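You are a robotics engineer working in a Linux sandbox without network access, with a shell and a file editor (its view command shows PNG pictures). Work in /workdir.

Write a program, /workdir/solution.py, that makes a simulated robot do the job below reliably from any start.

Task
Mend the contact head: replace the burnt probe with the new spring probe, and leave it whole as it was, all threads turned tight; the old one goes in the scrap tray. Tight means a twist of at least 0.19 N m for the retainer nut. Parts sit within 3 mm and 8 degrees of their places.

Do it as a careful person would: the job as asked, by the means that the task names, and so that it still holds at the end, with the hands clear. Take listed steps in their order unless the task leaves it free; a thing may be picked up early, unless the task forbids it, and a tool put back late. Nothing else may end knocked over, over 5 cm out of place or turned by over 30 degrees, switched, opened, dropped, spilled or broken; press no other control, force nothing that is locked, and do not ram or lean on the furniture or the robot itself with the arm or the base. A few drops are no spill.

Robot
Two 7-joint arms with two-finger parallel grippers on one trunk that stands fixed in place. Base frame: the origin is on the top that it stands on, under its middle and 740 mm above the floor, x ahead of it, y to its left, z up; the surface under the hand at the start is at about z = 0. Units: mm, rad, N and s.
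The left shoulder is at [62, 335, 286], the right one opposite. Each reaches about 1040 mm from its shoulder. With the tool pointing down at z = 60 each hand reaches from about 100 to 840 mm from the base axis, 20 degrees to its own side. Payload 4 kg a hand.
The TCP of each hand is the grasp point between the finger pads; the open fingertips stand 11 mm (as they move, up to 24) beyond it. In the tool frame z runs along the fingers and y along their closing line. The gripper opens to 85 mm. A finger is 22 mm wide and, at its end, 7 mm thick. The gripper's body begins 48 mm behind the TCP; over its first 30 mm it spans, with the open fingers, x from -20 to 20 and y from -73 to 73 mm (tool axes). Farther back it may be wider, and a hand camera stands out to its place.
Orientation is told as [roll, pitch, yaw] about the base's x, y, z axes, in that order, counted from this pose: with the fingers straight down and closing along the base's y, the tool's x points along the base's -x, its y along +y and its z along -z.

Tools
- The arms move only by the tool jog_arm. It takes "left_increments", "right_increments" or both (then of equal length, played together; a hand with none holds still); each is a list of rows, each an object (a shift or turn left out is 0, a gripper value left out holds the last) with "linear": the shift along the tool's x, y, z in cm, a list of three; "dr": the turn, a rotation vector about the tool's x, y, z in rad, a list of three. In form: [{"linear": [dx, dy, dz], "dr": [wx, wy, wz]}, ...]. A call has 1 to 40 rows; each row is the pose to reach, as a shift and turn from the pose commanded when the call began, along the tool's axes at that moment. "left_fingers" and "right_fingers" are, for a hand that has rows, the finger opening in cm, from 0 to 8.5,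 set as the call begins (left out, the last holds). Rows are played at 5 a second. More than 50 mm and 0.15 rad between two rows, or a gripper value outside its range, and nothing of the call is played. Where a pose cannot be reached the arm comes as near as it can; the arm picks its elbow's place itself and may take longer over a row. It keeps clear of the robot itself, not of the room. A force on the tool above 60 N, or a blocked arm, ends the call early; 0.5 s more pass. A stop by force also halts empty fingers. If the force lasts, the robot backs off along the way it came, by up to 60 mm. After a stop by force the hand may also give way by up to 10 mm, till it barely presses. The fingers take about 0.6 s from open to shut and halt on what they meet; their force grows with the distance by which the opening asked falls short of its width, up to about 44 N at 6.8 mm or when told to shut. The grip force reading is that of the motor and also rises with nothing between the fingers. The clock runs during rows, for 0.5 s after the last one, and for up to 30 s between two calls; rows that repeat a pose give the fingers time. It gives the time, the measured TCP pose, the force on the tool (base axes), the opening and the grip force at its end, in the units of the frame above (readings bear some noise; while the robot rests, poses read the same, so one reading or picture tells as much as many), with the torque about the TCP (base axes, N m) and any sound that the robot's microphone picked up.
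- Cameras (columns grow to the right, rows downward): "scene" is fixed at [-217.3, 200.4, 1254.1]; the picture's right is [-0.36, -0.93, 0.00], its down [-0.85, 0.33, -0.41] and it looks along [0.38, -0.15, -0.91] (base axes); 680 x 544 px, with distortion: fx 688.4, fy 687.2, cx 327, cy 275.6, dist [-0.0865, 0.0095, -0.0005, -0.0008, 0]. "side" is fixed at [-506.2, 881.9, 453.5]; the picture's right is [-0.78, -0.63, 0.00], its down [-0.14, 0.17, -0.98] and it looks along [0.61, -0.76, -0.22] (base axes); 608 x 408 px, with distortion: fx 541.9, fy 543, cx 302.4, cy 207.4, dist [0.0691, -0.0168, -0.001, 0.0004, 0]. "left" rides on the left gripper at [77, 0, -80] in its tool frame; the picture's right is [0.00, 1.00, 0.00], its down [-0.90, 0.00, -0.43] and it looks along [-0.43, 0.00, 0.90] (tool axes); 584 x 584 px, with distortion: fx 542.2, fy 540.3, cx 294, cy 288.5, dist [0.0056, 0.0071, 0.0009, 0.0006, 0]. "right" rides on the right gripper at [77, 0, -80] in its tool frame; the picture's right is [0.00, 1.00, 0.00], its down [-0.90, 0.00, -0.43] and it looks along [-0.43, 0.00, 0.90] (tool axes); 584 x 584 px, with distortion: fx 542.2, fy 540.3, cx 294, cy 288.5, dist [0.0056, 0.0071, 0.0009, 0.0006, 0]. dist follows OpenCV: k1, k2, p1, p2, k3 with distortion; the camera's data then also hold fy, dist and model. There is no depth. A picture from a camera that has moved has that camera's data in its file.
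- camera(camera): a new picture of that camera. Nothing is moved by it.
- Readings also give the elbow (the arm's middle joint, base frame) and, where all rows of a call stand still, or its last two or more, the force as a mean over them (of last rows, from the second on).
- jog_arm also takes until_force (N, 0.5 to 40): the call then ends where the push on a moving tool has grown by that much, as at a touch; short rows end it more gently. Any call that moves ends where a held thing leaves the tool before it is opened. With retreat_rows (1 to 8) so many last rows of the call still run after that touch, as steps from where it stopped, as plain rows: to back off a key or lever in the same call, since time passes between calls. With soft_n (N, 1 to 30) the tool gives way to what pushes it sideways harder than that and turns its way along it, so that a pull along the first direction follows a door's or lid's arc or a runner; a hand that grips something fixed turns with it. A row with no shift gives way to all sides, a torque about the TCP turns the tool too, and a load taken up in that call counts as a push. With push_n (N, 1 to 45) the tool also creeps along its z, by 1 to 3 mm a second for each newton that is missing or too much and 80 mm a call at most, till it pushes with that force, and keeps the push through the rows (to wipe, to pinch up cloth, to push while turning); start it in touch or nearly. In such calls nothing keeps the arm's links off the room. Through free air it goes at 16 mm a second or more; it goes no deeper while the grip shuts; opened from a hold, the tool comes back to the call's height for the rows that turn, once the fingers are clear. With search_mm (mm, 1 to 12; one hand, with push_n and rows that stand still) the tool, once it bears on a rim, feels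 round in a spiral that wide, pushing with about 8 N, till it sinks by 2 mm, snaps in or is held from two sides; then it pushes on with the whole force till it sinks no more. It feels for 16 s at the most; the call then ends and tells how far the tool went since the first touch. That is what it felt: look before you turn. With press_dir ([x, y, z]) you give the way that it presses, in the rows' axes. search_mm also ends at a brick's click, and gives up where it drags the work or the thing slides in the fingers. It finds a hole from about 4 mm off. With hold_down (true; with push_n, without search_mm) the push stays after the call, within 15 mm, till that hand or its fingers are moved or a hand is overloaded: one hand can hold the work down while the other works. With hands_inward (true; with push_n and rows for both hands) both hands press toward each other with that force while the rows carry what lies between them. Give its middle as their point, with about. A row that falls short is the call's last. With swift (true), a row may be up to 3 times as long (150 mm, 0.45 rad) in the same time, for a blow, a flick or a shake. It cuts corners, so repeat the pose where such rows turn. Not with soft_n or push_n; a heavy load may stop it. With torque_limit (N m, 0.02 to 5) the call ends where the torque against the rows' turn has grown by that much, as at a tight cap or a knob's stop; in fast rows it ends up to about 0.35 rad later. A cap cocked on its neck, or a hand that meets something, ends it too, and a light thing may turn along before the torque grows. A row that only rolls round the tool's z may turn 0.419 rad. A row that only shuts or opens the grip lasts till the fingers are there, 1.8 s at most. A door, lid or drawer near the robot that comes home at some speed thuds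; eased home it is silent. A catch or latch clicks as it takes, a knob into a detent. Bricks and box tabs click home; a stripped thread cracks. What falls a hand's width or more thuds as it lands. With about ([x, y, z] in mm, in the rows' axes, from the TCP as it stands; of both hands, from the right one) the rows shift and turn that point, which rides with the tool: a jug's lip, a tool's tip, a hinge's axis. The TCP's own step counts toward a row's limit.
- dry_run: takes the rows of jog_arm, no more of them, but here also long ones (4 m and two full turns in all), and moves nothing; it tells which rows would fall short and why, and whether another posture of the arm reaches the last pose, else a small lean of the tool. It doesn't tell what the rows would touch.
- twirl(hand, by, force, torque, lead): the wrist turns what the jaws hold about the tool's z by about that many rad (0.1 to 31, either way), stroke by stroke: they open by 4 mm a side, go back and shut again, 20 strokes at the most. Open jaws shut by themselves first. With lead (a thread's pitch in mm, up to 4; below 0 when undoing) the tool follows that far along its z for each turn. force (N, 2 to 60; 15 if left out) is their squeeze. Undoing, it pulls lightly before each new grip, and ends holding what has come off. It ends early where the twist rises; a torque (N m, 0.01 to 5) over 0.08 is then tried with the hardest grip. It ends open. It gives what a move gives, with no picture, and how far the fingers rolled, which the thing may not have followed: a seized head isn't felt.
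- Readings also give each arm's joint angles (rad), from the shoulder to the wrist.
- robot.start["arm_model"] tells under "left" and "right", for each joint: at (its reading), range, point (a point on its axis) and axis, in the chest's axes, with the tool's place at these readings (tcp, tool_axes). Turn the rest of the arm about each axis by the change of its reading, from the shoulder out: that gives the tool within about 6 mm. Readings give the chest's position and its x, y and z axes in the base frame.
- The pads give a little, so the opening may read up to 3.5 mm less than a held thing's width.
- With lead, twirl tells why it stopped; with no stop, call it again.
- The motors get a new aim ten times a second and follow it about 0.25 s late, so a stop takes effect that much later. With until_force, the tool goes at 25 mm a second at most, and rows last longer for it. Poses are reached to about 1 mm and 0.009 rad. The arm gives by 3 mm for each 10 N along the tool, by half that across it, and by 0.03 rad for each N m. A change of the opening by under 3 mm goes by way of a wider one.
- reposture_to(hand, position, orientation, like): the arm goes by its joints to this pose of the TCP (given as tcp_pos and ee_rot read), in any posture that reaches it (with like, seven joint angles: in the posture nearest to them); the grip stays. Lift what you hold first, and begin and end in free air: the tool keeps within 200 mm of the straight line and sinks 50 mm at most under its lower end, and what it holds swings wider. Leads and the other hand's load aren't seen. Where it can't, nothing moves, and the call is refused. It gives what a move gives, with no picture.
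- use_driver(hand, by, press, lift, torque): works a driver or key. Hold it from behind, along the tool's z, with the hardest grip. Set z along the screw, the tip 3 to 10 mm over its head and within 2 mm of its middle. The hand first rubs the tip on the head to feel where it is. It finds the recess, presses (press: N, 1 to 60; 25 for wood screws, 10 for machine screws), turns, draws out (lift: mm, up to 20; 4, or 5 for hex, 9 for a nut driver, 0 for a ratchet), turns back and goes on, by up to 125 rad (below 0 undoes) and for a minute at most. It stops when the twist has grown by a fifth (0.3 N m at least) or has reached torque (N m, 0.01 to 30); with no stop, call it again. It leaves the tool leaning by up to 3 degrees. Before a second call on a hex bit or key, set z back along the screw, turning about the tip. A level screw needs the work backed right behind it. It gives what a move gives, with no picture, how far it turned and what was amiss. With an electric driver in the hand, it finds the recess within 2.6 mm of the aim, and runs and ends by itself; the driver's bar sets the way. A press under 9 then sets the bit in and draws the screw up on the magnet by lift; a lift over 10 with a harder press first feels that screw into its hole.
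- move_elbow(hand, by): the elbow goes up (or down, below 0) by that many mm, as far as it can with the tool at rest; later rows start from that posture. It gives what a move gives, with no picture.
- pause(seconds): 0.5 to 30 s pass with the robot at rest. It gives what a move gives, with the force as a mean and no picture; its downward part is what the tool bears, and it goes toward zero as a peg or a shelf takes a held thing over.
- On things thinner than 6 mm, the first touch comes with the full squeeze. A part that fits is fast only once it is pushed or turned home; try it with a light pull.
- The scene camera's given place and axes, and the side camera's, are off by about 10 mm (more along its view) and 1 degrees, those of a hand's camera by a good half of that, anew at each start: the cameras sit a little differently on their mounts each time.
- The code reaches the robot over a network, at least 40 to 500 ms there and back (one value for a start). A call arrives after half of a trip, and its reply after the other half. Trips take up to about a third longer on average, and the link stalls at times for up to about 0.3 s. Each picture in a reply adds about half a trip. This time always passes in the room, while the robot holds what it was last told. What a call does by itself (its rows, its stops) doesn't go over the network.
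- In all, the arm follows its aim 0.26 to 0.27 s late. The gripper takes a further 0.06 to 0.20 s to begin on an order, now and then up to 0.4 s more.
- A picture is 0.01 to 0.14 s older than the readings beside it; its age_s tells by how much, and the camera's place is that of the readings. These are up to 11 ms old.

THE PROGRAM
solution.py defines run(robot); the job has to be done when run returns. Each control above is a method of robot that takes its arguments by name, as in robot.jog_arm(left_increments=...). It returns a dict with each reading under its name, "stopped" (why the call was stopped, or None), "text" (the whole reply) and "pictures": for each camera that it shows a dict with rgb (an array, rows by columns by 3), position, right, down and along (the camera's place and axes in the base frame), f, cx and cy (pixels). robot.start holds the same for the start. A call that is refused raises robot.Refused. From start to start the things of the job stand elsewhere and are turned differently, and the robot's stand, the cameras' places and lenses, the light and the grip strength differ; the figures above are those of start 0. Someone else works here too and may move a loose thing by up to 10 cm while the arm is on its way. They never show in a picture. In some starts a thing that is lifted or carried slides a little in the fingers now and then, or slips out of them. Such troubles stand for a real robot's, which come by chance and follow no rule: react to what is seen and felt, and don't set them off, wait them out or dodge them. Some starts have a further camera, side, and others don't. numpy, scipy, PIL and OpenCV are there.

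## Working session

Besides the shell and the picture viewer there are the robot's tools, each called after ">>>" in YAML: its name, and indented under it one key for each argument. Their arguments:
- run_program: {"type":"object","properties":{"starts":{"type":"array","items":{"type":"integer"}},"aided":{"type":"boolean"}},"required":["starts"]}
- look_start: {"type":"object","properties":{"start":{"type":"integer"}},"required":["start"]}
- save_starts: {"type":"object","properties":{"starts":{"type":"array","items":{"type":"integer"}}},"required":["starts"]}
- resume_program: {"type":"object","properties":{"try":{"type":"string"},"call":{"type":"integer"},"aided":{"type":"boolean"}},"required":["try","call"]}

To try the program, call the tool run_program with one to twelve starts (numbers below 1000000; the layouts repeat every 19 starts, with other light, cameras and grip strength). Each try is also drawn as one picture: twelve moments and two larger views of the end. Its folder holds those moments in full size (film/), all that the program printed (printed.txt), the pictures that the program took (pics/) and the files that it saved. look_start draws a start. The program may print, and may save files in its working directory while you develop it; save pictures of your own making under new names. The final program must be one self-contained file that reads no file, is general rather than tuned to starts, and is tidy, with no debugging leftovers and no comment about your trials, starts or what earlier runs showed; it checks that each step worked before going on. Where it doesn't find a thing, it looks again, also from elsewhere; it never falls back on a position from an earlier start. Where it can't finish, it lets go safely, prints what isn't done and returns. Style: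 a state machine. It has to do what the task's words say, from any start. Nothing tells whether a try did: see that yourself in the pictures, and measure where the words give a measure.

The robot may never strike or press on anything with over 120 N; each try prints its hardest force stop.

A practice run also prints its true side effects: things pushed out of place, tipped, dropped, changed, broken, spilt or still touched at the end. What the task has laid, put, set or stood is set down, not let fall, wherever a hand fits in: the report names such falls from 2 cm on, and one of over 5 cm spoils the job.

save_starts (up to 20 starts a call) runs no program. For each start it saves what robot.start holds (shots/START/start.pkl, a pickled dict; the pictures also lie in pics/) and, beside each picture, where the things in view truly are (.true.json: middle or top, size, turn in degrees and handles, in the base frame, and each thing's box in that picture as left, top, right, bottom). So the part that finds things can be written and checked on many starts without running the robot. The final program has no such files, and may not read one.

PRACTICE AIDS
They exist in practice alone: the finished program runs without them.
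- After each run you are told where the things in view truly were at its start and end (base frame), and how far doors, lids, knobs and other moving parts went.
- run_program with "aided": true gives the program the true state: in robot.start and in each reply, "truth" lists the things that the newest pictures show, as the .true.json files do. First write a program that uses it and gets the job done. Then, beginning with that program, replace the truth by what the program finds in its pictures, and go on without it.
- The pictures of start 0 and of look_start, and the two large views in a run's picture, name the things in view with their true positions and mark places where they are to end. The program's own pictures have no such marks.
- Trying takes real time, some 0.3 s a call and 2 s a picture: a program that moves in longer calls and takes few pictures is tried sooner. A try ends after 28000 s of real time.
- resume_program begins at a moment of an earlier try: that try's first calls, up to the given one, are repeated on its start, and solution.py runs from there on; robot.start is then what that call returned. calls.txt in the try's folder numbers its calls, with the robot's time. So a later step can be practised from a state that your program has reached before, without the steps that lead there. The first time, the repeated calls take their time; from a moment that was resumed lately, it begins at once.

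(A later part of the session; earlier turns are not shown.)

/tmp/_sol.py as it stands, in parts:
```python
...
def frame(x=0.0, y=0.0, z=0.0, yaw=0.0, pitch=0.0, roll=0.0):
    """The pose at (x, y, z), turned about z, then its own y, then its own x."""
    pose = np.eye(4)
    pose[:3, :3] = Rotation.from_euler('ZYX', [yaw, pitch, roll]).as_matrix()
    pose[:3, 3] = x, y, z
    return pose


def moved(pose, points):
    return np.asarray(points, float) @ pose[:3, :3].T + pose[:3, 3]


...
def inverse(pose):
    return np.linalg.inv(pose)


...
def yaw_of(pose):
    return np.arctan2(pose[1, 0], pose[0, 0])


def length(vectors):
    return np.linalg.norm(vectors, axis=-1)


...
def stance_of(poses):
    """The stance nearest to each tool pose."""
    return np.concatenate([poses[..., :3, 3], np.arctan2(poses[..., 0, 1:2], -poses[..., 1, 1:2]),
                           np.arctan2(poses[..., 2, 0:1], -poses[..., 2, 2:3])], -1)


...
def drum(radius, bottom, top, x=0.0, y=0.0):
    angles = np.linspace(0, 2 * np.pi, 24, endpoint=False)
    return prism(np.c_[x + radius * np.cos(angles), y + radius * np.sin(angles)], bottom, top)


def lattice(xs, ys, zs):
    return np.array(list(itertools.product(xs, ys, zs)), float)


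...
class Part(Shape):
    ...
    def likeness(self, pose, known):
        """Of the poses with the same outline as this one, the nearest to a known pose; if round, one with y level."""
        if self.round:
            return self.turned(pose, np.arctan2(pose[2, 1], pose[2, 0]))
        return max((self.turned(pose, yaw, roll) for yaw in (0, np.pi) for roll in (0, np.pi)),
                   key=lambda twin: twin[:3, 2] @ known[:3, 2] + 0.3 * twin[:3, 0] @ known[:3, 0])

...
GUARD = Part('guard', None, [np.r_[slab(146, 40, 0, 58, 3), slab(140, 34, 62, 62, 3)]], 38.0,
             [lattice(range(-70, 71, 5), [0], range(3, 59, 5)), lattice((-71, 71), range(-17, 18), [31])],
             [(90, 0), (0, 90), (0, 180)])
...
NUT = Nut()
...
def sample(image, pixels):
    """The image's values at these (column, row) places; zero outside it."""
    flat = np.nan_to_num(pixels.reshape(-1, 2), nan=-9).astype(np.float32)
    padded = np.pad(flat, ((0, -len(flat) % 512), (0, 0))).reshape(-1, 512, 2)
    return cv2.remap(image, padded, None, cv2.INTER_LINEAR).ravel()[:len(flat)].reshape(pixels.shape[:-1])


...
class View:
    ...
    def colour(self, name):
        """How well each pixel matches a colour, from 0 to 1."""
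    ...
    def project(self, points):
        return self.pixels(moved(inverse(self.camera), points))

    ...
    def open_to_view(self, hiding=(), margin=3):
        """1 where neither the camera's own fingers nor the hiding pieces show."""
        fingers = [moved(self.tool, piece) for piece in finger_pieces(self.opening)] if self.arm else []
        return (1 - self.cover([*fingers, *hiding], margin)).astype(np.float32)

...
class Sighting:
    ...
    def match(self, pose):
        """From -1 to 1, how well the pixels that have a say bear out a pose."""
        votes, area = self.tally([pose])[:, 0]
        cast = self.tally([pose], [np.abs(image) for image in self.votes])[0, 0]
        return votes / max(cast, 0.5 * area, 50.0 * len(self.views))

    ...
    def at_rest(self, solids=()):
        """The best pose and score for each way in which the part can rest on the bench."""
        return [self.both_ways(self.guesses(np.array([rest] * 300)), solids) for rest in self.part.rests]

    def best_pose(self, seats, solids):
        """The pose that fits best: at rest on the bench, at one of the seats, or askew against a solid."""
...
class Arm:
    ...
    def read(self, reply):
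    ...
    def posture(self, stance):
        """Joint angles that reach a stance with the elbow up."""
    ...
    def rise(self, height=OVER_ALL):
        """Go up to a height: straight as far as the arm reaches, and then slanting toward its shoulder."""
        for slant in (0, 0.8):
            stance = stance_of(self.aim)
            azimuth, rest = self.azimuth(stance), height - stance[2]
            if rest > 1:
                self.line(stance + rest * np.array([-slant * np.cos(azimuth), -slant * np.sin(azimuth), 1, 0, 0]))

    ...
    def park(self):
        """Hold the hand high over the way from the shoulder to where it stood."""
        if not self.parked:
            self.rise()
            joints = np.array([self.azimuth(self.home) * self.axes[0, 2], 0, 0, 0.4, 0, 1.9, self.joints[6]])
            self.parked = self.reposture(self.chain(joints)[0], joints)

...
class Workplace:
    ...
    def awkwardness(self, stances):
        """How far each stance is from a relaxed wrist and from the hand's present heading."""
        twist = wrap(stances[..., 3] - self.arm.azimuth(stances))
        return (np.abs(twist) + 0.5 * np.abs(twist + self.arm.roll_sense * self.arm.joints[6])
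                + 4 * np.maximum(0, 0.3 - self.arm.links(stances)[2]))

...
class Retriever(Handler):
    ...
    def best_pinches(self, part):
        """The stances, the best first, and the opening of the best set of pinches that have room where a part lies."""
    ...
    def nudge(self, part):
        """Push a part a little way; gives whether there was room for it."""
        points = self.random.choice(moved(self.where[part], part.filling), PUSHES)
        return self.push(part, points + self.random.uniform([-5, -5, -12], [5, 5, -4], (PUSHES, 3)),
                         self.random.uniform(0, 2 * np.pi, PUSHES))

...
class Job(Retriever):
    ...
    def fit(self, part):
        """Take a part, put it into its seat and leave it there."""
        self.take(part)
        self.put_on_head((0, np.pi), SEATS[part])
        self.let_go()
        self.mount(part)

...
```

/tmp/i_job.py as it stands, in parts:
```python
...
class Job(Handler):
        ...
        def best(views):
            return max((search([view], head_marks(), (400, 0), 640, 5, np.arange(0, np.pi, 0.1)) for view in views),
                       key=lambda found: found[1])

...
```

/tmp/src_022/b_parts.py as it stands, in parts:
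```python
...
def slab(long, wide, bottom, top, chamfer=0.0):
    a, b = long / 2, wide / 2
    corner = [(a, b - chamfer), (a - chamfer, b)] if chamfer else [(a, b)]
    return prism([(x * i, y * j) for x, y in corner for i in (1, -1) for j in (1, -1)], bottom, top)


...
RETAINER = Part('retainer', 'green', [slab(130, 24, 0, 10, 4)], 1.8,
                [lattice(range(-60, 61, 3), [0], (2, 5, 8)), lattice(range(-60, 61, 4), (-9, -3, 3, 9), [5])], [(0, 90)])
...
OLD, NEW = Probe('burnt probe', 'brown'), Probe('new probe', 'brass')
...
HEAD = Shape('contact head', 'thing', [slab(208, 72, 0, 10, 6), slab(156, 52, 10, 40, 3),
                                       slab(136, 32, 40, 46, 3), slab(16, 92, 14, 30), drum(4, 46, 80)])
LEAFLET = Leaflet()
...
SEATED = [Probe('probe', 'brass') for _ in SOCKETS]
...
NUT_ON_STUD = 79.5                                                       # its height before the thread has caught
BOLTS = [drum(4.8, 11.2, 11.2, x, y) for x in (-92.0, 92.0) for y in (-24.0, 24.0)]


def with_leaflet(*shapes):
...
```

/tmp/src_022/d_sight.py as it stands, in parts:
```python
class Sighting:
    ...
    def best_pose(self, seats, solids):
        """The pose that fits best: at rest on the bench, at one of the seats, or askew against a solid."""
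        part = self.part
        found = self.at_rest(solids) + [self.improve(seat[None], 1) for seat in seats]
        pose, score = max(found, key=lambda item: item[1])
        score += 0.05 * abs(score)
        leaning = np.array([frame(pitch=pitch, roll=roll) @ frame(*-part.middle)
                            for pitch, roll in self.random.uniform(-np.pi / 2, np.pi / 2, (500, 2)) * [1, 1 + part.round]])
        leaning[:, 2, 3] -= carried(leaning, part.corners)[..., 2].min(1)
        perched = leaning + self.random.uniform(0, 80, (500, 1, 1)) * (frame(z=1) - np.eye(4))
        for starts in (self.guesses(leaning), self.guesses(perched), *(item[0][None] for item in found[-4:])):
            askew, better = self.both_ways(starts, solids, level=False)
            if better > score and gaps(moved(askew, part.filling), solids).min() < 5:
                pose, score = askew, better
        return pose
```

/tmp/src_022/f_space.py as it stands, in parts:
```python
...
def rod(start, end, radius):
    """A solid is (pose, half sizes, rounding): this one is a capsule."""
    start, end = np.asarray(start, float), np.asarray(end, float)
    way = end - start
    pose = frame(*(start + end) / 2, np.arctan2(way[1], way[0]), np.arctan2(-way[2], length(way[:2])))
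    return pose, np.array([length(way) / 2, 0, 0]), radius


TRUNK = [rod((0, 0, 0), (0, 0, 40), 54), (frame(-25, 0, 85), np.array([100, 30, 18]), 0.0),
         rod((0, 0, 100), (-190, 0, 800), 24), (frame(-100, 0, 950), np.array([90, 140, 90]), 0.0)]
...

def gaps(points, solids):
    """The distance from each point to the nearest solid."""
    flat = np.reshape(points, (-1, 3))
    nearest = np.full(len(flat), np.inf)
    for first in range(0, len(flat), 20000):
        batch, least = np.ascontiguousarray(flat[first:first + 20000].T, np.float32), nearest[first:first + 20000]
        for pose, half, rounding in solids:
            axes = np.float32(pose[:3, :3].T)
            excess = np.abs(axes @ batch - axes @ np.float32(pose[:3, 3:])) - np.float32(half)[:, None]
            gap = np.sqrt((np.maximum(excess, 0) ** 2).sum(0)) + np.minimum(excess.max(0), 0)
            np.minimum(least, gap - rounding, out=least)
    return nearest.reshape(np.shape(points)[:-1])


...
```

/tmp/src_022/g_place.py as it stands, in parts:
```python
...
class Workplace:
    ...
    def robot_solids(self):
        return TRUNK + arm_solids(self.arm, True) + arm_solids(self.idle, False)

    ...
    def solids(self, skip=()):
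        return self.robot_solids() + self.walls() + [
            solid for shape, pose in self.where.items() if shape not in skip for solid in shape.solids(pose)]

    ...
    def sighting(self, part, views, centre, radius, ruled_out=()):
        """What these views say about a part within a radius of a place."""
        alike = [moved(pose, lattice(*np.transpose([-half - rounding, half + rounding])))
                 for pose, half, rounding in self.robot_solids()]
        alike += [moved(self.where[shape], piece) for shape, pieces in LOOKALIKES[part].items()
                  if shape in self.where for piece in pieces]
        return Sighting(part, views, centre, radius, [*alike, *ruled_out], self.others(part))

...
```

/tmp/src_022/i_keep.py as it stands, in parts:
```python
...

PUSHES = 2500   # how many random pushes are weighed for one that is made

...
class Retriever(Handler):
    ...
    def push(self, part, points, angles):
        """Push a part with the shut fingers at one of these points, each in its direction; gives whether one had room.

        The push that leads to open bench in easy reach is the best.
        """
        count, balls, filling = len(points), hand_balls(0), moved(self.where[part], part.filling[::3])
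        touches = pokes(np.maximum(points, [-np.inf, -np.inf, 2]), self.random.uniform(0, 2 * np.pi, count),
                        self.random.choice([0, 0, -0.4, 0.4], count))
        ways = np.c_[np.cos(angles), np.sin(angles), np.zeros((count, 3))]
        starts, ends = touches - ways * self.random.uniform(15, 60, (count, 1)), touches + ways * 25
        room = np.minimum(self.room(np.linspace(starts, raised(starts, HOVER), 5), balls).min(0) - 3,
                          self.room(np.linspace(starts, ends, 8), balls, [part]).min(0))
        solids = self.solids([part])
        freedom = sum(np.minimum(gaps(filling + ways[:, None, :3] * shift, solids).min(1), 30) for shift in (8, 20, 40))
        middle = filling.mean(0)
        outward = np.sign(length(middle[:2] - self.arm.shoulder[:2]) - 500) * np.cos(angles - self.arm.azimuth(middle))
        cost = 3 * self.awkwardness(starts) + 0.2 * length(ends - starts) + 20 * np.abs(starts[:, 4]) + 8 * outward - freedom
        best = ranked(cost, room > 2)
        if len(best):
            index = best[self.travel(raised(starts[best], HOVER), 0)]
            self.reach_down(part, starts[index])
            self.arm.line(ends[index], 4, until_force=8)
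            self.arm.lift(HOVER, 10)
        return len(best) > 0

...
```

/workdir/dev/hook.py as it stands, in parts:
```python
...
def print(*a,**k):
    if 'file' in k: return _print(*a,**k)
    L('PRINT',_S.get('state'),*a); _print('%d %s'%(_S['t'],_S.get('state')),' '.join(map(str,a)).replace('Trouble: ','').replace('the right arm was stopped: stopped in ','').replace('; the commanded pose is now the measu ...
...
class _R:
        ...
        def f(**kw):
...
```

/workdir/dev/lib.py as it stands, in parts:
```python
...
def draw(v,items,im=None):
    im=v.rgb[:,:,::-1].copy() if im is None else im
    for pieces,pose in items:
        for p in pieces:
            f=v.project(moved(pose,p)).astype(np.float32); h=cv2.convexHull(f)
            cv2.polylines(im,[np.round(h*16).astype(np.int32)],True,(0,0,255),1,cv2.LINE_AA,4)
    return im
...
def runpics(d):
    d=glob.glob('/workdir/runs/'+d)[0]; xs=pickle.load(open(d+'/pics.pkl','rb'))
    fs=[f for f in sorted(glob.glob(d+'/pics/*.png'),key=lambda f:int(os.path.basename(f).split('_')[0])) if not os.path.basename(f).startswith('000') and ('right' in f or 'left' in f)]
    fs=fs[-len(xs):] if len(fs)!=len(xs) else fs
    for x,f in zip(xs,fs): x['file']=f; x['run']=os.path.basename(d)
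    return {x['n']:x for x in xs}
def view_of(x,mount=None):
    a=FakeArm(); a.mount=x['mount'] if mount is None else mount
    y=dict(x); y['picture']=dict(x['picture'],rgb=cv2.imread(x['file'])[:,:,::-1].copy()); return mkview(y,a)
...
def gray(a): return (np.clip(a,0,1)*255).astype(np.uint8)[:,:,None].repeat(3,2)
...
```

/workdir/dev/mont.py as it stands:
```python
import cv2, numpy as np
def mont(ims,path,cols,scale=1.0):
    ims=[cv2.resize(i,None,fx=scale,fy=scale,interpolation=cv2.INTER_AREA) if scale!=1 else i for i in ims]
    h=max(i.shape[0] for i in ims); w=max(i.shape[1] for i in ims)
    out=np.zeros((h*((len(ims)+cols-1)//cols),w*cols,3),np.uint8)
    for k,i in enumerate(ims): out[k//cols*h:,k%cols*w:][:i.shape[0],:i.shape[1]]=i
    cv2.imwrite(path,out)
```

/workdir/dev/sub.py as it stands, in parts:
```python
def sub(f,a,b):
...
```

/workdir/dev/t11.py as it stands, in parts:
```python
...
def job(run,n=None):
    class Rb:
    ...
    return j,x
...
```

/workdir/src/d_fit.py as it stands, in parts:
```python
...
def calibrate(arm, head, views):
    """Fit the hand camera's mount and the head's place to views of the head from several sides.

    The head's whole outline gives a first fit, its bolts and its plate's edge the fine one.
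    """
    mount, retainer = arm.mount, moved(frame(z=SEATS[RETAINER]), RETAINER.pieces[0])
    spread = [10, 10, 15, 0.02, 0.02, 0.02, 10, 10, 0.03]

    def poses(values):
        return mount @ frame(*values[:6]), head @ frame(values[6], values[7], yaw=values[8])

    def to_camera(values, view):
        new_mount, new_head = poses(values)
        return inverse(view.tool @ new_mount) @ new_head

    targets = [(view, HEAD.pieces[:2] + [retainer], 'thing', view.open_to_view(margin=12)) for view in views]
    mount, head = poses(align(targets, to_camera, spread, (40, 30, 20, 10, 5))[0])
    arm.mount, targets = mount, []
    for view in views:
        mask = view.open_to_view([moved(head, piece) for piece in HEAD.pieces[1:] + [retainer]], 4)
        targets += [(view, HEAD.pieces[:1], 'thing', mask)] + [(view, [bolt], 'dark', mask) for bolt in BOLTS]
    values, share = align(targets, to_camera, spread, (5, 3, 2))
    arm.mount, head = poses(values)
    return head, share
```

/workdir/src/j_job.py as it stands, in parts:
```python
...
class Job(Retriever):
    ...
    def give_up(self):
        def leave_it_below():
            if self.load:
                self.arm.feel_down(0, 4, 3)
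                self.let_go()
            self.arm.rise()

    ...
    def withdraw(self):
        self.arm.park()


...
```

View /workdir/v/m.png

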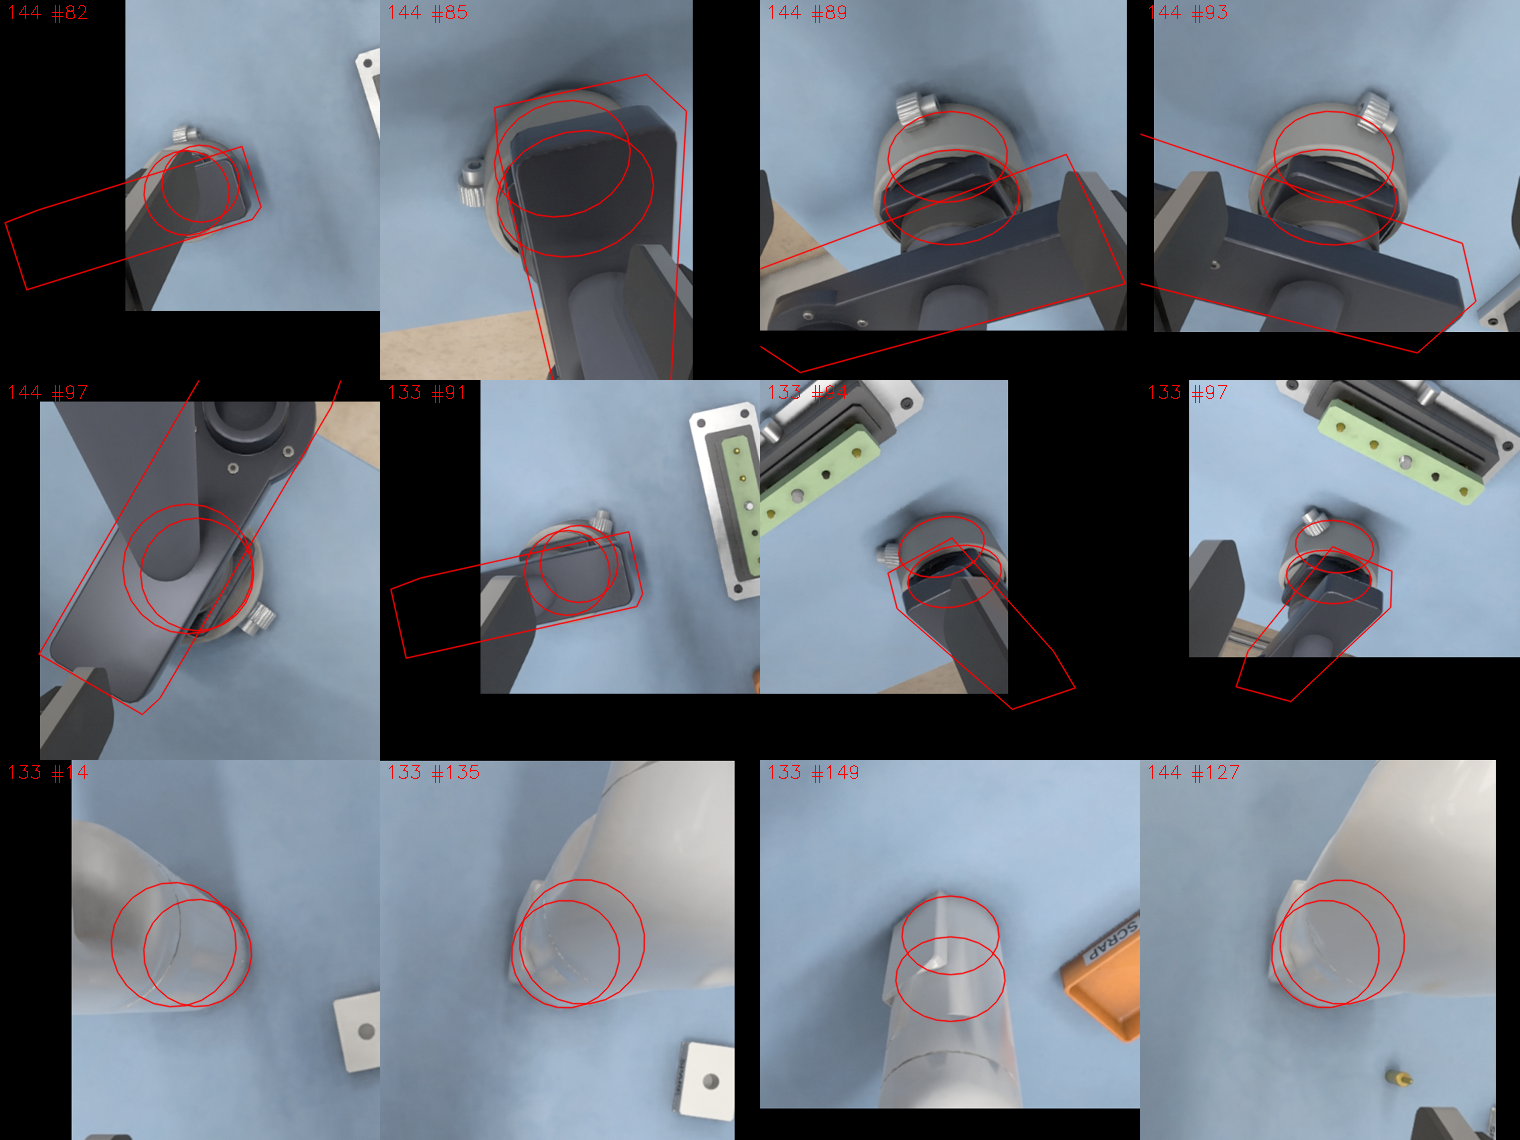

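```bash
cd /workdir; cat dev/resume.py | head -40; cat dev/resume.json; cat > /tmp/e.py <<'E'
exec(open('/workdir/dev/sub.py').read())
J='src/j_job.py'
sub(J,"""        self.arm.park()""","""        self.arm.rise()""")
sub('src/f_space.py',"""def gaps(points, solids):""",'''def hull(solid):
    """A solid as a convex piece, as far as it stands over the bench."""
    pose, half, rounding = solid
    ball = np.concatenate([drum(rounding * np.cos(slope), *rounding * np.sin([-slope, slope]))[::2] for slope in (0, 0.6, 1.2)])
    corners = moved(pose, np.unique(lattice(*np.transpose([-half, half])), axis=0))
    return np.maximum(np.unique((corners[:, None] + ball).reshape(-1, 3), axis=0), [-np.inf, -np.inf, 0])


def gaps(points, solids):''')
sub('src/g_place.py',"""        alike = [moved(pose, lattice(*np.transpose([-half - rounding, half + rounding])))
                 for pose, half, rounding in self.robot_solids()]
""","""        alike = [hull(solid) for solid in self.robot_solids()]
""")
sub('src/f_space.py',"rod((0, 0, 0), (0, 0, 40), 54)","rod((0, 0, 0), (0, 0, 40), 52)")
E
python3 /tmp/e.py
cat > dev/t20.py <<'E'
import sys; sys.argv=['x','none']
exec(open('/workdir/dev/t11.py').read())
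ims=[]
for run,first,ns,true in (('023_start144',82,(85,89,93,97),(7,54)),('023_start133',91,(94,97,101),(37,40))):
    j,x=job(run,first); P=runpics(run); j.on_head-={GUARD,NUT}; j.where.pop(NUT,None)
    v=view_of(x); S=j.sighting(NUT,[v],[160,50],330); pose=max(S.at_rest(),key=lambda f:f[1])[0]
    print(run,'hint',moved(pose,NUT.middle),S.match(pose))
    vs=[v]+[view_of(P[n]) for n in ns]; t=time.time()
    S=j.sighting(NUT,vs,np.r_[true,0]+[4,3,0],66); pose=S.best_pose([],j.solids())
    print(' fit',moved(pose,NUT.middle),pose[:3,2],S.match(pose),time.time()-t)
    for v,vo in zip(vs,S.votes):
        c=v.project(np.array([[*true,11.]]))[0]; M=np.array([[1,0,75-c[0]],[0,1,75-c[1]]])*2
        im=draw(v,[(NUT.pieces,pose)]); im=(im*0.6+gray(vo*0.5+0.5)*0.4).astype(np.uint8); ims.append(cv2.warpAffine(im,M,(300,300)))
    j.where[NUT]=NUT.likeness(pose,np.eye(4)); j.arm.aim=x['tool']; j.arm.stance=stance_of(x['tool']); j.arm.joints=j.arm.posture(j.arm.stance)
    print(' pinches',len(j.best_pinches(NUT)[0]),j.best_pinches(NUT)[0][:1])
    j.travel=lambda st,o=None:(print(' ways',len(st),st[0]),0)[1]; j.reach_down=lambda p,s:print(' down',s); j.arm.line=lambda g,*a,**k:print(' line',g); j.arm.lift=lambda *a,**k:0
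    print(' nudge',j.nudge(NUT))
mont.mont(ims,'/workdir/v/m.png',5)
E
python3 dev/t20.py
```

```text
# ---- resume from a moment of an earlier try (practice only)
import json, glob, os
def run(robot):
    cfg=json.load(open('/workdir/dev/resume.json')); d='/workdir/runs/'+cfg['run']
    r=_R(robot); r.start=pickle.load(open('/workdir/shots/%s/start.pkl'%cfg['run'].split('start')[1],'rb'))
    xs=pickle.load(open(d+'/pics.pkl','rb'))
    fs=[f for f in sorted(glob.glob(d+'/pics/*.png'),key=lambda f:int(os.path.basename(f).split('_')[0])) if not os.path.basename(f).startswith('000') and ('right' in f or 'left' in f)][-len(xs):]
    j=Job(r); _S['job']=j; x=[x for x in xs if x['n']<=cfg['look']][-1]; j.arm.mount=x['mount']
    shapes={s.name:s for s in (GUARD,NUT,RETAINER,OLD,NEW,TRAY,BLOCK,HEAD,LEAFLET)}
    for y,f in list(zip(xs,fs))[:11]:
        j.arm.pose,j.arm.width=y['tool'],y['width']; j.overviews.append(View(dict(y['picture'],rgb=cv2.imread(f)[:,:,::-1].copy()),j.arm))
    head=x['where']['contact head']; j.place_head(head); j.on_head=set(SEATED)
    for y in xs:
        if y['n']<=x['n']: j.where.update({shapes[k]:p for k,p in y['where'].items() if k in shapes})
        if y['n']<=x['n'] and 'burnt probe' in y['where'] and len(j.on_head)==4:
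            j.socket=SOCKETS[np.abs(np.array(SOCKETS)-moved(inverse(head),y['where']['burnt probe'][:3,3])[0]).argmin()]
            q=SEATED[SOCKETS.index(j.socket)]; j.on_head.remove(q); del j.where[q]
    j.on_head|={p for p in SEATS if p in j.where and length(j.where[p][:3,3]-j.seat(p)[:3,3])<9}
    reply=j.arm.call('pause',seconds=0.5); j.idle.read(reply); j.idle.parked=True; j.arm.aim=j.arm.pose.copy(); j.arm.opening=j.arm.width
    j.arm.call('twirl',hand='right',by=0.1) if cfg.get('twirl') else None
    j.interrupted=getattr(j,cfg['state']); j.find_head=j.recover
    try: j.run()
    except Exception as e:
        L(traceback.format_exc()); print('EXC',repr(e)[:200])
    pickle.dump(_S['pics'],open('pics.pkl','wb'))
    _print('end',_S['state'],_S['t'],_S['n'],'tumbles',_S.get('tumbles',0),'nudges',_S.get('nudges',0),'cpu %d'%time.process_time())
{"run":"015_start77","look":458,"state":"fit_retainer"}
023_start144 hint [ 3.75 53.28 11.63] 0.645341587378018
 fit [ 6.24 58.78 13.52] [ 0.15  0.27 -0.95] 0.6099807474039886 7.107233285903931
 pinches 6 [[ 6.24 73.   28.09  1.57 -0.38]]
 ways 5 [ 42.62  72.93 104.94   1.61  -0.4 ]
 down [42.62 72.93 34.94  1.61 -0.4 ]
 line [-19.75  78.18  34.94   1.61  -0.4 ]
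 nudge True
023_start133 hint [36.42 39.61 11.63] 0.4299929242596847
 fit [43.34 43.52 15.53] [ 0.29  0.1  -0.95] 0.14675956661212394 5.738699913024902
 pinches 1 [[50.68 61.19 27.76  1.18 -0.6 ]]
 ways 2 [  6.83  79.4  111.57   1.44  -0.4 ]
 down [ 6.83 79.4  41.57  1.44 -0.4 ]
 line [71.38 48.4  41.57  1.44 -0.4 ]
 nudge True
```

View /workdir/v/m.png

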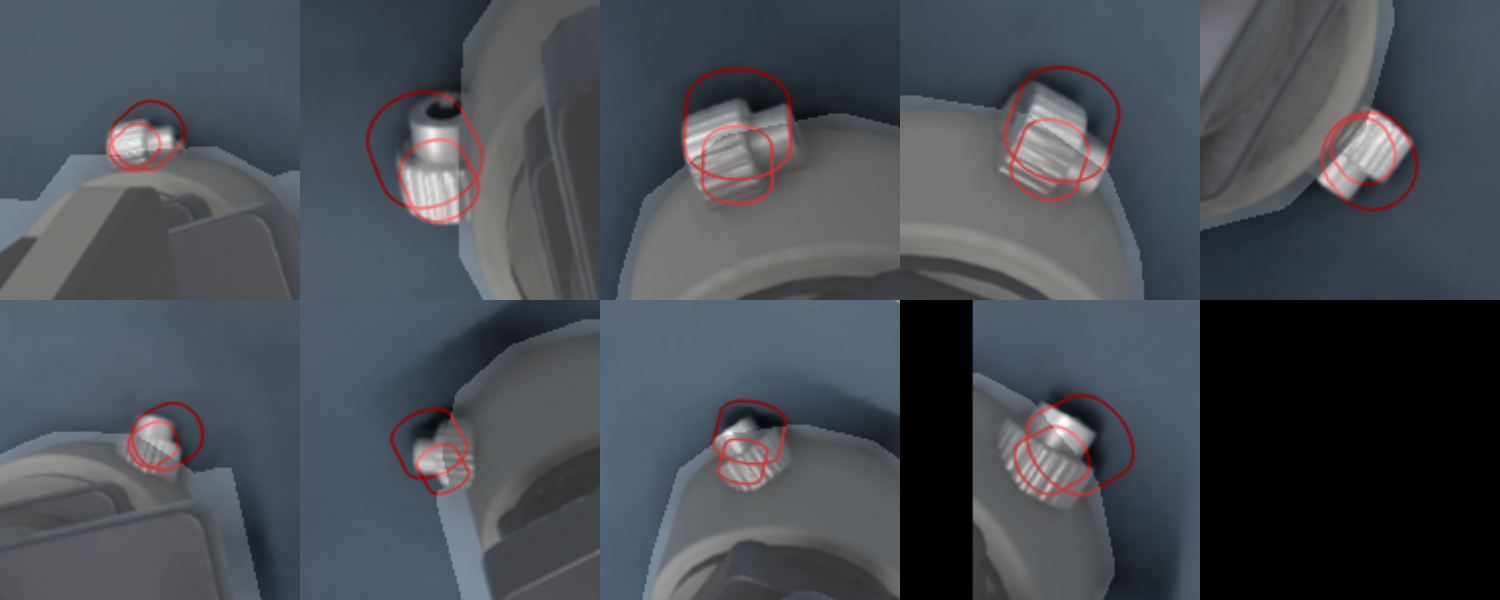

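```bash
cd /workdir; cat > dev/t21.py <<'E'
exec(open('/workdir/dev/lib.py').read())
tip=lattice((-4,0,4),(39,41,43),[28])
for run in sorted(glob.glob('/workdir/runs/02[13]_*')+glob.glob('/workdir/runs/019_*')):
    P=runpics(os.path.basename(run)); x=[y for y in P.values() if y['state'] in('remove_guard','recover')][0]
    vs=[view_of(y,x['mount']) for y in P.values() if y['state'] in('survey','calibrate_camera')]
    head=x['where']['contact head']; 
    if moved(inverse(head),x['where']['leaflet'][:3,3])[1]<0: head=head@frame(yaw=np.pi)
    out=[]
    for c in ('bench','thing'):
        ims=[v.colour(c)*v.open_to_view() for v in vs]
        out.append([round(float(np.mean([sample(i,v.project(moved(h,tip))).mean() for v,i in zip(vs,ims)])),2) for h in (head,head@frame(yaw=np.pi))])
    print(run[-3:],out,end=' | ',flush=True)
E
python3 dev/t21.py
```

```text
100 [[0.59, 0.8], [0.21, 0.14]] | 101 [[0.66, 1.0], [0.29, 0.04]] | 102 [[0.51, 0.67], [0.34, 0.24]] | 103 [[0.56, 0.65], [0.39, 0.2]] | 104 [[0.7, 0.9], [0.28, 0.09]] | 105 [[0.62, 0.76], [0.32, 0.15]] | 106 [[0.52, 0.77], [0.36, 0.19]] | 107 [[0.61, 0.73], [0.35, 0.18]] | 108 [[0.58, 0.74], [0.36, 0.24]] | t97 [[0.56, 0.76], [0.4, 0.25]] | t98 [[0.67, 0.86], [0.28, 0.06]] | t99 [[0.62, 0.9], [0.32, 0.1]] | 109 [[0.61, 0.66], [0.33, 0.22]] | 110 [[0.64, 0.94], [0.32, 0.08]] | 111 [[0.5, 0.69], [0.35, 0.21]] | 112 [[0.52, 0.64], [0.39, 0.23]] | 113 [[0.71, 0.88], [0.27, 0.04]] | 114 [[0.57, 0.8], [0.38, 0.21]] | 115 [[0.51, 0.69], [0.35, 0.19]] | 116 [[0.55, 0.7], [0.4, 0.21]] | 117 [[0.65, 0.94], [0.31, 0.09]] | 118 [[0.61, 0.89], [0.33, 0.08]] | 119 [[0.59, 0.88], [0.25, 0.11]] | 120 [[0.69, 0.89], [0.28, 0.03]] | 133 [[0.58, 0.67], [0.34, 0.23]] | 134 [[0.54, 0.76], [0.38, 0.16]] | 135 [[0.53, 0.71], [0.43, 0.21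]] | 136 [[0.59, 0.9], [0.36, 0.13]] | 137 [[0.66, 0.8], [0.29, 0.11]] | 138 [[0.65, 0.73], [0.22, 0.16]] | 139 [[0.62, 0.87], [0.33, 0.07]] | 140 [[0.6, 0.7], [0.33, 0.2]] | 141 [[0.5, 0.67], [0.36, 0.25]] | 142 [[0.66, 0.91], [0.21, 0.04]] | 143 [[0.62, 0.74], [0.33, 0.19]] | 144 [[0.52, 0.78], [0.34, 0.19]] | 
```

```bash
cd /workdir; cat > /tmp/e.py <<'E'
exec(open('/workdir/dev/sub.py').read())
B='src/b_parts.py'
sub(B,"slab(16, 92, 14, 30), drum(4, 46, 80)])","slab(16, 46, 14, 30) + [0, 23, 0], drum(4, 46, 80)])")
sub(B,"""for y in (-24.0, 24.0)]
""","""for y in (-24.0, 24.0)]
CONNECTOR = lattice((-4, 0, 4), (39, 41, 43), [28])                      # it stands out on one side of the head only
""")
D='src/d_fit.py'
sub(D,"""    The head's whole outline gives a first fit, its bolts and its plate's edge the fine one.
""","""    The head's whole outline gives a first fit, its connector tells which way
    round it is, and its bolts and its plate's edge give the fine fit.
""")
sub(D,"""    arm.mount, targets = mount, []
    for view in views:
        mask""","""    arm.mount, targets = mount, []
    images = [view.colour('thing') * view.open_to_view() for view in views]
    head = max((head, head @ frame(yaw=np.pi)), key=lambda pose: sum(
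        sample(image, view.project(moved(pose, CONNECTOR))).sum() for view, image in zip(views, images)))
    for view in views:
        mask""")
S='src/d_sight.py'
sub(S,"""or askew against a solid.\"\"\"
        part = self.part
""","""or askew against a solid.\"\"\"
        part = self.part
        solids = [(pose, half, 0.82 * rounding) for pose, half, rounding in solids]   # less the margin of the rods
""")
K='src/i_keep.py'
sub(K,"PUSHES = 2500 ","PUSHES = 8000 ")
sub(K,"self.random.choice([0, 0, -0.4, 0.4], count))","self.random.choice([0, 0, -0.4, 0.4, 0.7], count))")
sub(K,"""        starts, ends = touches - ways * self.random.uniform(15, 60, (count, 1)), touches + ways * 25
""","""        run_ups, depths = self.random.uniform(15, 60, count), self.random.choice([10, 25], count)
        starts, ends = touches - ways * run_ups[:, None], touches + ways * depths[:, None]
""")
sub(K,"""        cost = 3 * self.awkwardness(starts) + 0.2 * length(ends - starts) + 20 * np.abs(starts[:, 4]) + 8 * outward - freedom
""","""        cost = 3 * self.awkwardness(starts) + 20 * np.abs(starts[:, 4]) + 0.2 * run_ups - 2 * depths + 8 * outward - freedom
""")
sub(K,"The push that leads to open bench in easy reach is the best.","A long push that leads to open bench in easy reach is the best.")
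E
python3 /tmp/e.py; cat >> dev/t20.py <<'E'
j,x=job('023_start137',203); P=runpics('023_start137'); j.on_head-={GUARD,NUT,RETAINER}
j.on_head.discard(SEATED[2]); del j.where[SEATED[2]]; j.where.pop(NEW,None); print(yaw_of(j.where[HEAD]))
S=j.sighting(NEW,[view_of(P[n]) for n in (190,193,196,199,203)],[557,-44],78); pose=S.best_pose([],j.solids()); j.where[NEW]=NEW.likeness(pose,np.eye(4)); print(moved(pose,NEW.middle),pose[:3,2])
j.arm.aim=x['tool']; j.arm.stance=stance_of(x['tool']); j.arm.joints=j.arm.posture(j.arm.stance)
r=j.best_pinches(NEW); print(' pinches',len(r[0]),r[0][:1],r[1])
j.travel=lambda st,o=None:(print(' ways',len(st),st[0]),0)[1]; j.reach_down=lambda p,s:print(' down',s); j.arm.line=lambda g,*a,**k:print(' line',g); j.arm.lift=lambda *a,**k:0
t=time.time(); print(' nudge',j.nudge(NEW),time.time()-t)
import resource; print(resource.getrusage(0).ru_maxrss/1000)
E
python3 dev/t20.py
```

```text
023_start144 hint [ 4.05 53.63 11.63] 0.6446820368757905
 fit [ 6.67 53.41 12.  ] [-0.98  0.18  0.  ] 0.6141877336238876 8.905020475387573
 pinches 3 [[10.2  73.02 30.66  1.39 -0.45]]
 ways 3 [48.01 89.24 98.57  1.97 -0.4 ]
 down [48.01 89.24 28.57  1.97 -0.4 ]
 line [-20.04  71.88  28.57   1.97  -0.4 ]
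 nudge True
023_start133 hint [36.54 39.7  11.63] 0.42432936827341716
 fit [34.98 40.65 12.  ] [ 0.99 -0.16  0.  ] 0.2753423175192385 6.914802074432373
 pinches 0 []
 ways 2 [ 84.07  55.62 103.95   1.31  -0.4 ]
 down [84.07 55.62 33.95  1.31 -0.4 ]
 line [25.3  70.91 33.95  1.31 -0.4 ]
 nudge True
3.139814257690013
[557.07 -45.53  22.75] [-0.02  0.44  0.9 ]
 pinches 0 [] 0
 ways 1 [525.97 -74.48 131.58   1.72   0.7 ]
 down [525.97 -74.48  61.58   1.72   0.7 ]
 line [570.77 -53.15  61.58   1.72   0.7 ]
 nudge True 3.11269474029541
492.772
```

View /workdir/v/m.png

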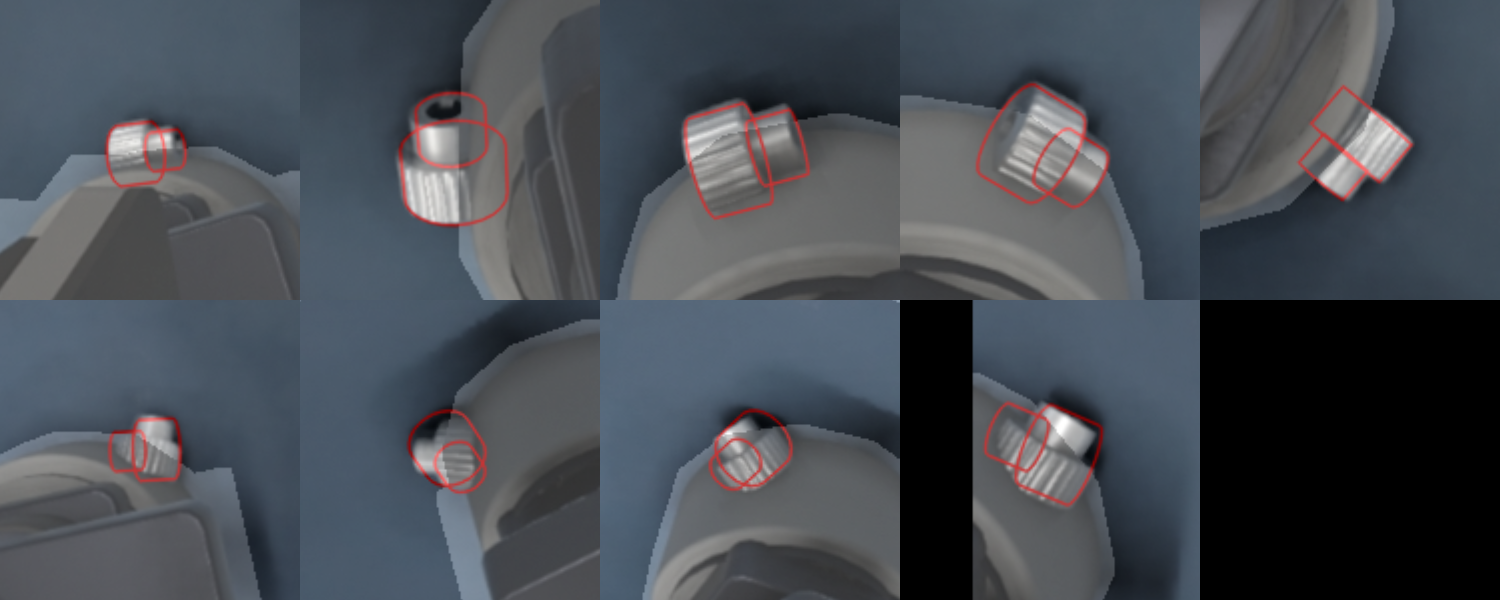

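```bash
cd /workdir && ls src dev && wc -l src/*.py && cat build.sh && diff -r /tmp/src_022 src | head -300
```

```text
dev:
a1.py
a2.py
a3.py
collect.py
crop.py
data.py
drop.py
e1.py
e2.py
e3.py
e4.py
e5.py
e6.py
e7.py
f2.py
fallen.py
far.py
geo.py
hook.py
lg.sh
lib.py
mont.py
moved.py
pm.py
resume.json
resume.py
ret.py
show.py
slides.py
stats.py
sub.py
t1.py
t10.py
t11.py
t12.py
t13.py
t14.py
t15.py
t16.py
t17.py
t18.py
t19.py
t2.py
t20.py
t21.py
t3.py
t4.py
t5.py
t6.py
t7.py
t8.py
t9.py
two.py
xlib.py

src:
a_base.py
b_parts.py
c_view.py
d_fit.py
d_sight.py
e_arm.py
f_space.py
g_place.py
h_hand.py
i_keep.py
j_job.py
    96 src/a_base.py
   184 src/b_parts.py
   135 src/c_view.py
   196 src/d_fit.py
   125 src/d_sight.py
   280 src/e_arm.py
    93 src/f_space.py
   251 src/g_place.py
   249 src/h_hand.py
   247 src/i_keep.py
   288 src/j_job.py
  2144 total
#!/bin/bash
cd /workdir
cat src/?_*.py > solution.py
for f in "$@"; do cat dev/$f.py >> solution.py; done
python3 -c "import ast;ast.parse(open('/workdir/solution.py').read())" && wc -l solution.py
diff -r /tmp/src_022/b_parts.py src/b_parts.py
157c157
<                                        slab(136, 32, 40, 46, 3), slab(16, 92, 14, 30), drum(4, 46, 80)])
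---
>                                        slab(136, 32, 40, 46, 3), slab(16, 46, 14, 30) + [0, 23, 0], drum(4, 46, 80)])
164a165
> CONNECTOR = lattice((-4, 0, 4), (39, 41, 43), [28])                      # it stands out on one side of the head only
diff -r /tmp/src_022/d_fit.py src/d_fit.py
17,18c17,18
<     grown = (footprint[:, None] + margin * np.c_[np.cos(angles), np.sin(angles)]).reshape(-1, 2)
<     ring = cv2.convexHull(grown.astype(np.float32))[:, 0]
---
>     widened = (footprint[:, None] + margin * np.c_[np.cos(angles), np.sin(angles)]).reshape(-1, 2)
>     ring = cv2.convexHull(widened.astype(np.float32))[:, 0]
170c170,171
<     The head's whole outline gives a first fit, its bolts and its plate's edge the fine one.
---
>     The head's whole outline gives a first fit, its connector tells which way
>     round it is, and its bolts and its plate's edge give the fine fit.
184a186,188
>     images = [view.colour('thing') * view.open_to_view() for view in views]
>     head = max((head, head @ frame(yaw=np.pi)), key=lambda pose: sum(
>         sample(image, view.project(moved(pose, CONNECTOR))).sum() for view, image in zip(views, images)))
diff -r /tmp/src_022/d_sight.py src/d_sight.py
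110a111
>         solids = [(pose, half, 0.82 * rounding) for pose, half, rounding in solids]   # less the margin of the rods
diff -r /tmp/src_022/f_space.py src/f_space.py
11c11
< TRUNK = [rod((0, 0, 0), (0, 0, 40), 54), (frame(-25, 0, 85), np.array([100, 30, 18]), 0.0),
---
> TRUNK = [rod((0, 0, 0), (0, 0, 40), 52), (frame(-25, 0, 85), np.array([100, 30, 18]), 0.0),
13a14,21
> 
> 
> def hull(solid):
>     """A solid as a convex piece, as far as it stands over the bench."""
>     pose, half, rounding = solid
>     ball = np.concatenate([drum(rounding * np.cos(slope), *rounding * np.sin([-slope, slope]))[::2] for slope in (0, 0.6, 1.2)])
>     corners = moved(pose, np.unique(lattice(*np.transpose([-half, half])), axis=0))
>     return np.maximum(np.unique((corners[:, None] + ball).reshape(-1, 3), axis=0), [-np.inf, -np.inf, 0])
diff -r /tmp/src_022/g_place.py src/g_place.py
177,178c177
<         alike = [moved(pose, lattice(*np.transpose([-half - rounding, half + rounding])))
<                  for pose, half, rounding in self.robot_solids()]
---
>         alike = [hull(solid) for solid in self.robot_solids()]
diff -r /tmp/src_022/i_keep.py src/i_keep.py
3c3
< PUSHES = 2500   # how many random pushes are weighed for one that is made
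---
> PUSHES = 8000   # how many random pushes are weighed for one that is made
155c155
<         The push that leads to open bench in easy reach is the best.
---
>         A long push that leads to open bench in easy reach is the best.
159c159
<                         self.random.choice([0, 0, -0.4, 0.4], count))
---
>                         self.random.choice([0, 0, -0.4, 0.4, 0.7], count))
161c161,162
<         starts, ends = touches - ways * self.random.uniform(15, 60, (count, 1)), touches + ways * 25
---
>         run_ups, depths = self.random.uniform(15, 60, count), self.random.choice([10, 25], count)
>         starts, ends = touches - ways * run_ups[:, None], touches + ways * depths[:, None]
168c169
<         cost = 3 * self.awkwardness(starts) + 0.2 * length(ends - starts) + 20 * np.abs(starts[:, 4]) + 8 * outward - freedom
---
>         cost = 3 * self.awkwardness(starts) + 20 * np.abs(starts[:, 4]) + 0.2 * run_ups - 2 * depths + 8 * outward - freedom
diff -r /tmp/src_022/j_job.py src/j_job.py
3,4c3,5
< TIGHT = 0.19     # N m
< PATIENCE = 20    # the weight of troubles after which the job is given up
---
> TIGHT = 0.19                # N m
> PATIENCE = 20               # the weight of troubles after which the job is given up
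> WORK_AREA = (400, 0), 640   # the middle and the radius of the bench before the robot
29c30
<             except (Trouble, self.robot.Refused) as trouble:
---
>             except Exception as trouble:   # whatever goes wrong, no part may be left hanging in the fingers
34c35
<                 patience -= getattr(trouble, 'weight', 1)
---
>                 patience -= getattr(trouble, 'weight', 2)
54c55
<             except (Trouble, self.robot.Refused) as trouble:
---
>             except Exception as trouble:
76c77
<             pose, score = max((search([view], head_marks(), (400, 0), 640, 5, np.arange(0, np.pi, 0.1)) for view in views),
---
>             pose, score = max((search([view], head_marks(), *WORK_AREA, 5, np.arange(0, np.pi, 0.1)) for view in views),
201,202c202,204
<         """The least tilt of the hand with which it can both take the burnt probe and stand it in the tray."""
<         for tilt in (0.0, 0.2, -0.2, 0.35, -0.35, 0.5, -0.5):
---
>         """The least tilt of the hand with which it can both take the burnt probe and stand it in the tray, if any."""
>         steep = () if OLD in self.on_head else (0.7, 0.9)
>         for tilt in (0.0, 0.2, -0.2, 0.35, -0.35, 0.5, -0.5, *steep):
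206c208
<         raise Trouble('the scrap tray is out of reach', weight=4)
---
>         return None
208a211
>         """Stand the burnt probe in the tray; for a far tray it is first taken anew from the bench, with a steeper tilt."""
212,214c215,223
<         self.take(OLD, self.tilt_for_tray())
<         self.set_down(self.bring_over(self.tray_places(self.grip), 50))
<         self.confirm(OLD)
---
>         tilt = self.tilt_for_tray()
>         if tilt is not None:
>             self.take(OLD, tilt)
>             self.set_down(self.bring_over(self.tray_places(self.grip), 50))
>             self.confirm(OLD)
>         elif OLD in self.on_head:
>             self.remove(OLD)
>         else:
>             raise Trouble('the scrap tray is out of reach', weight=4)
```

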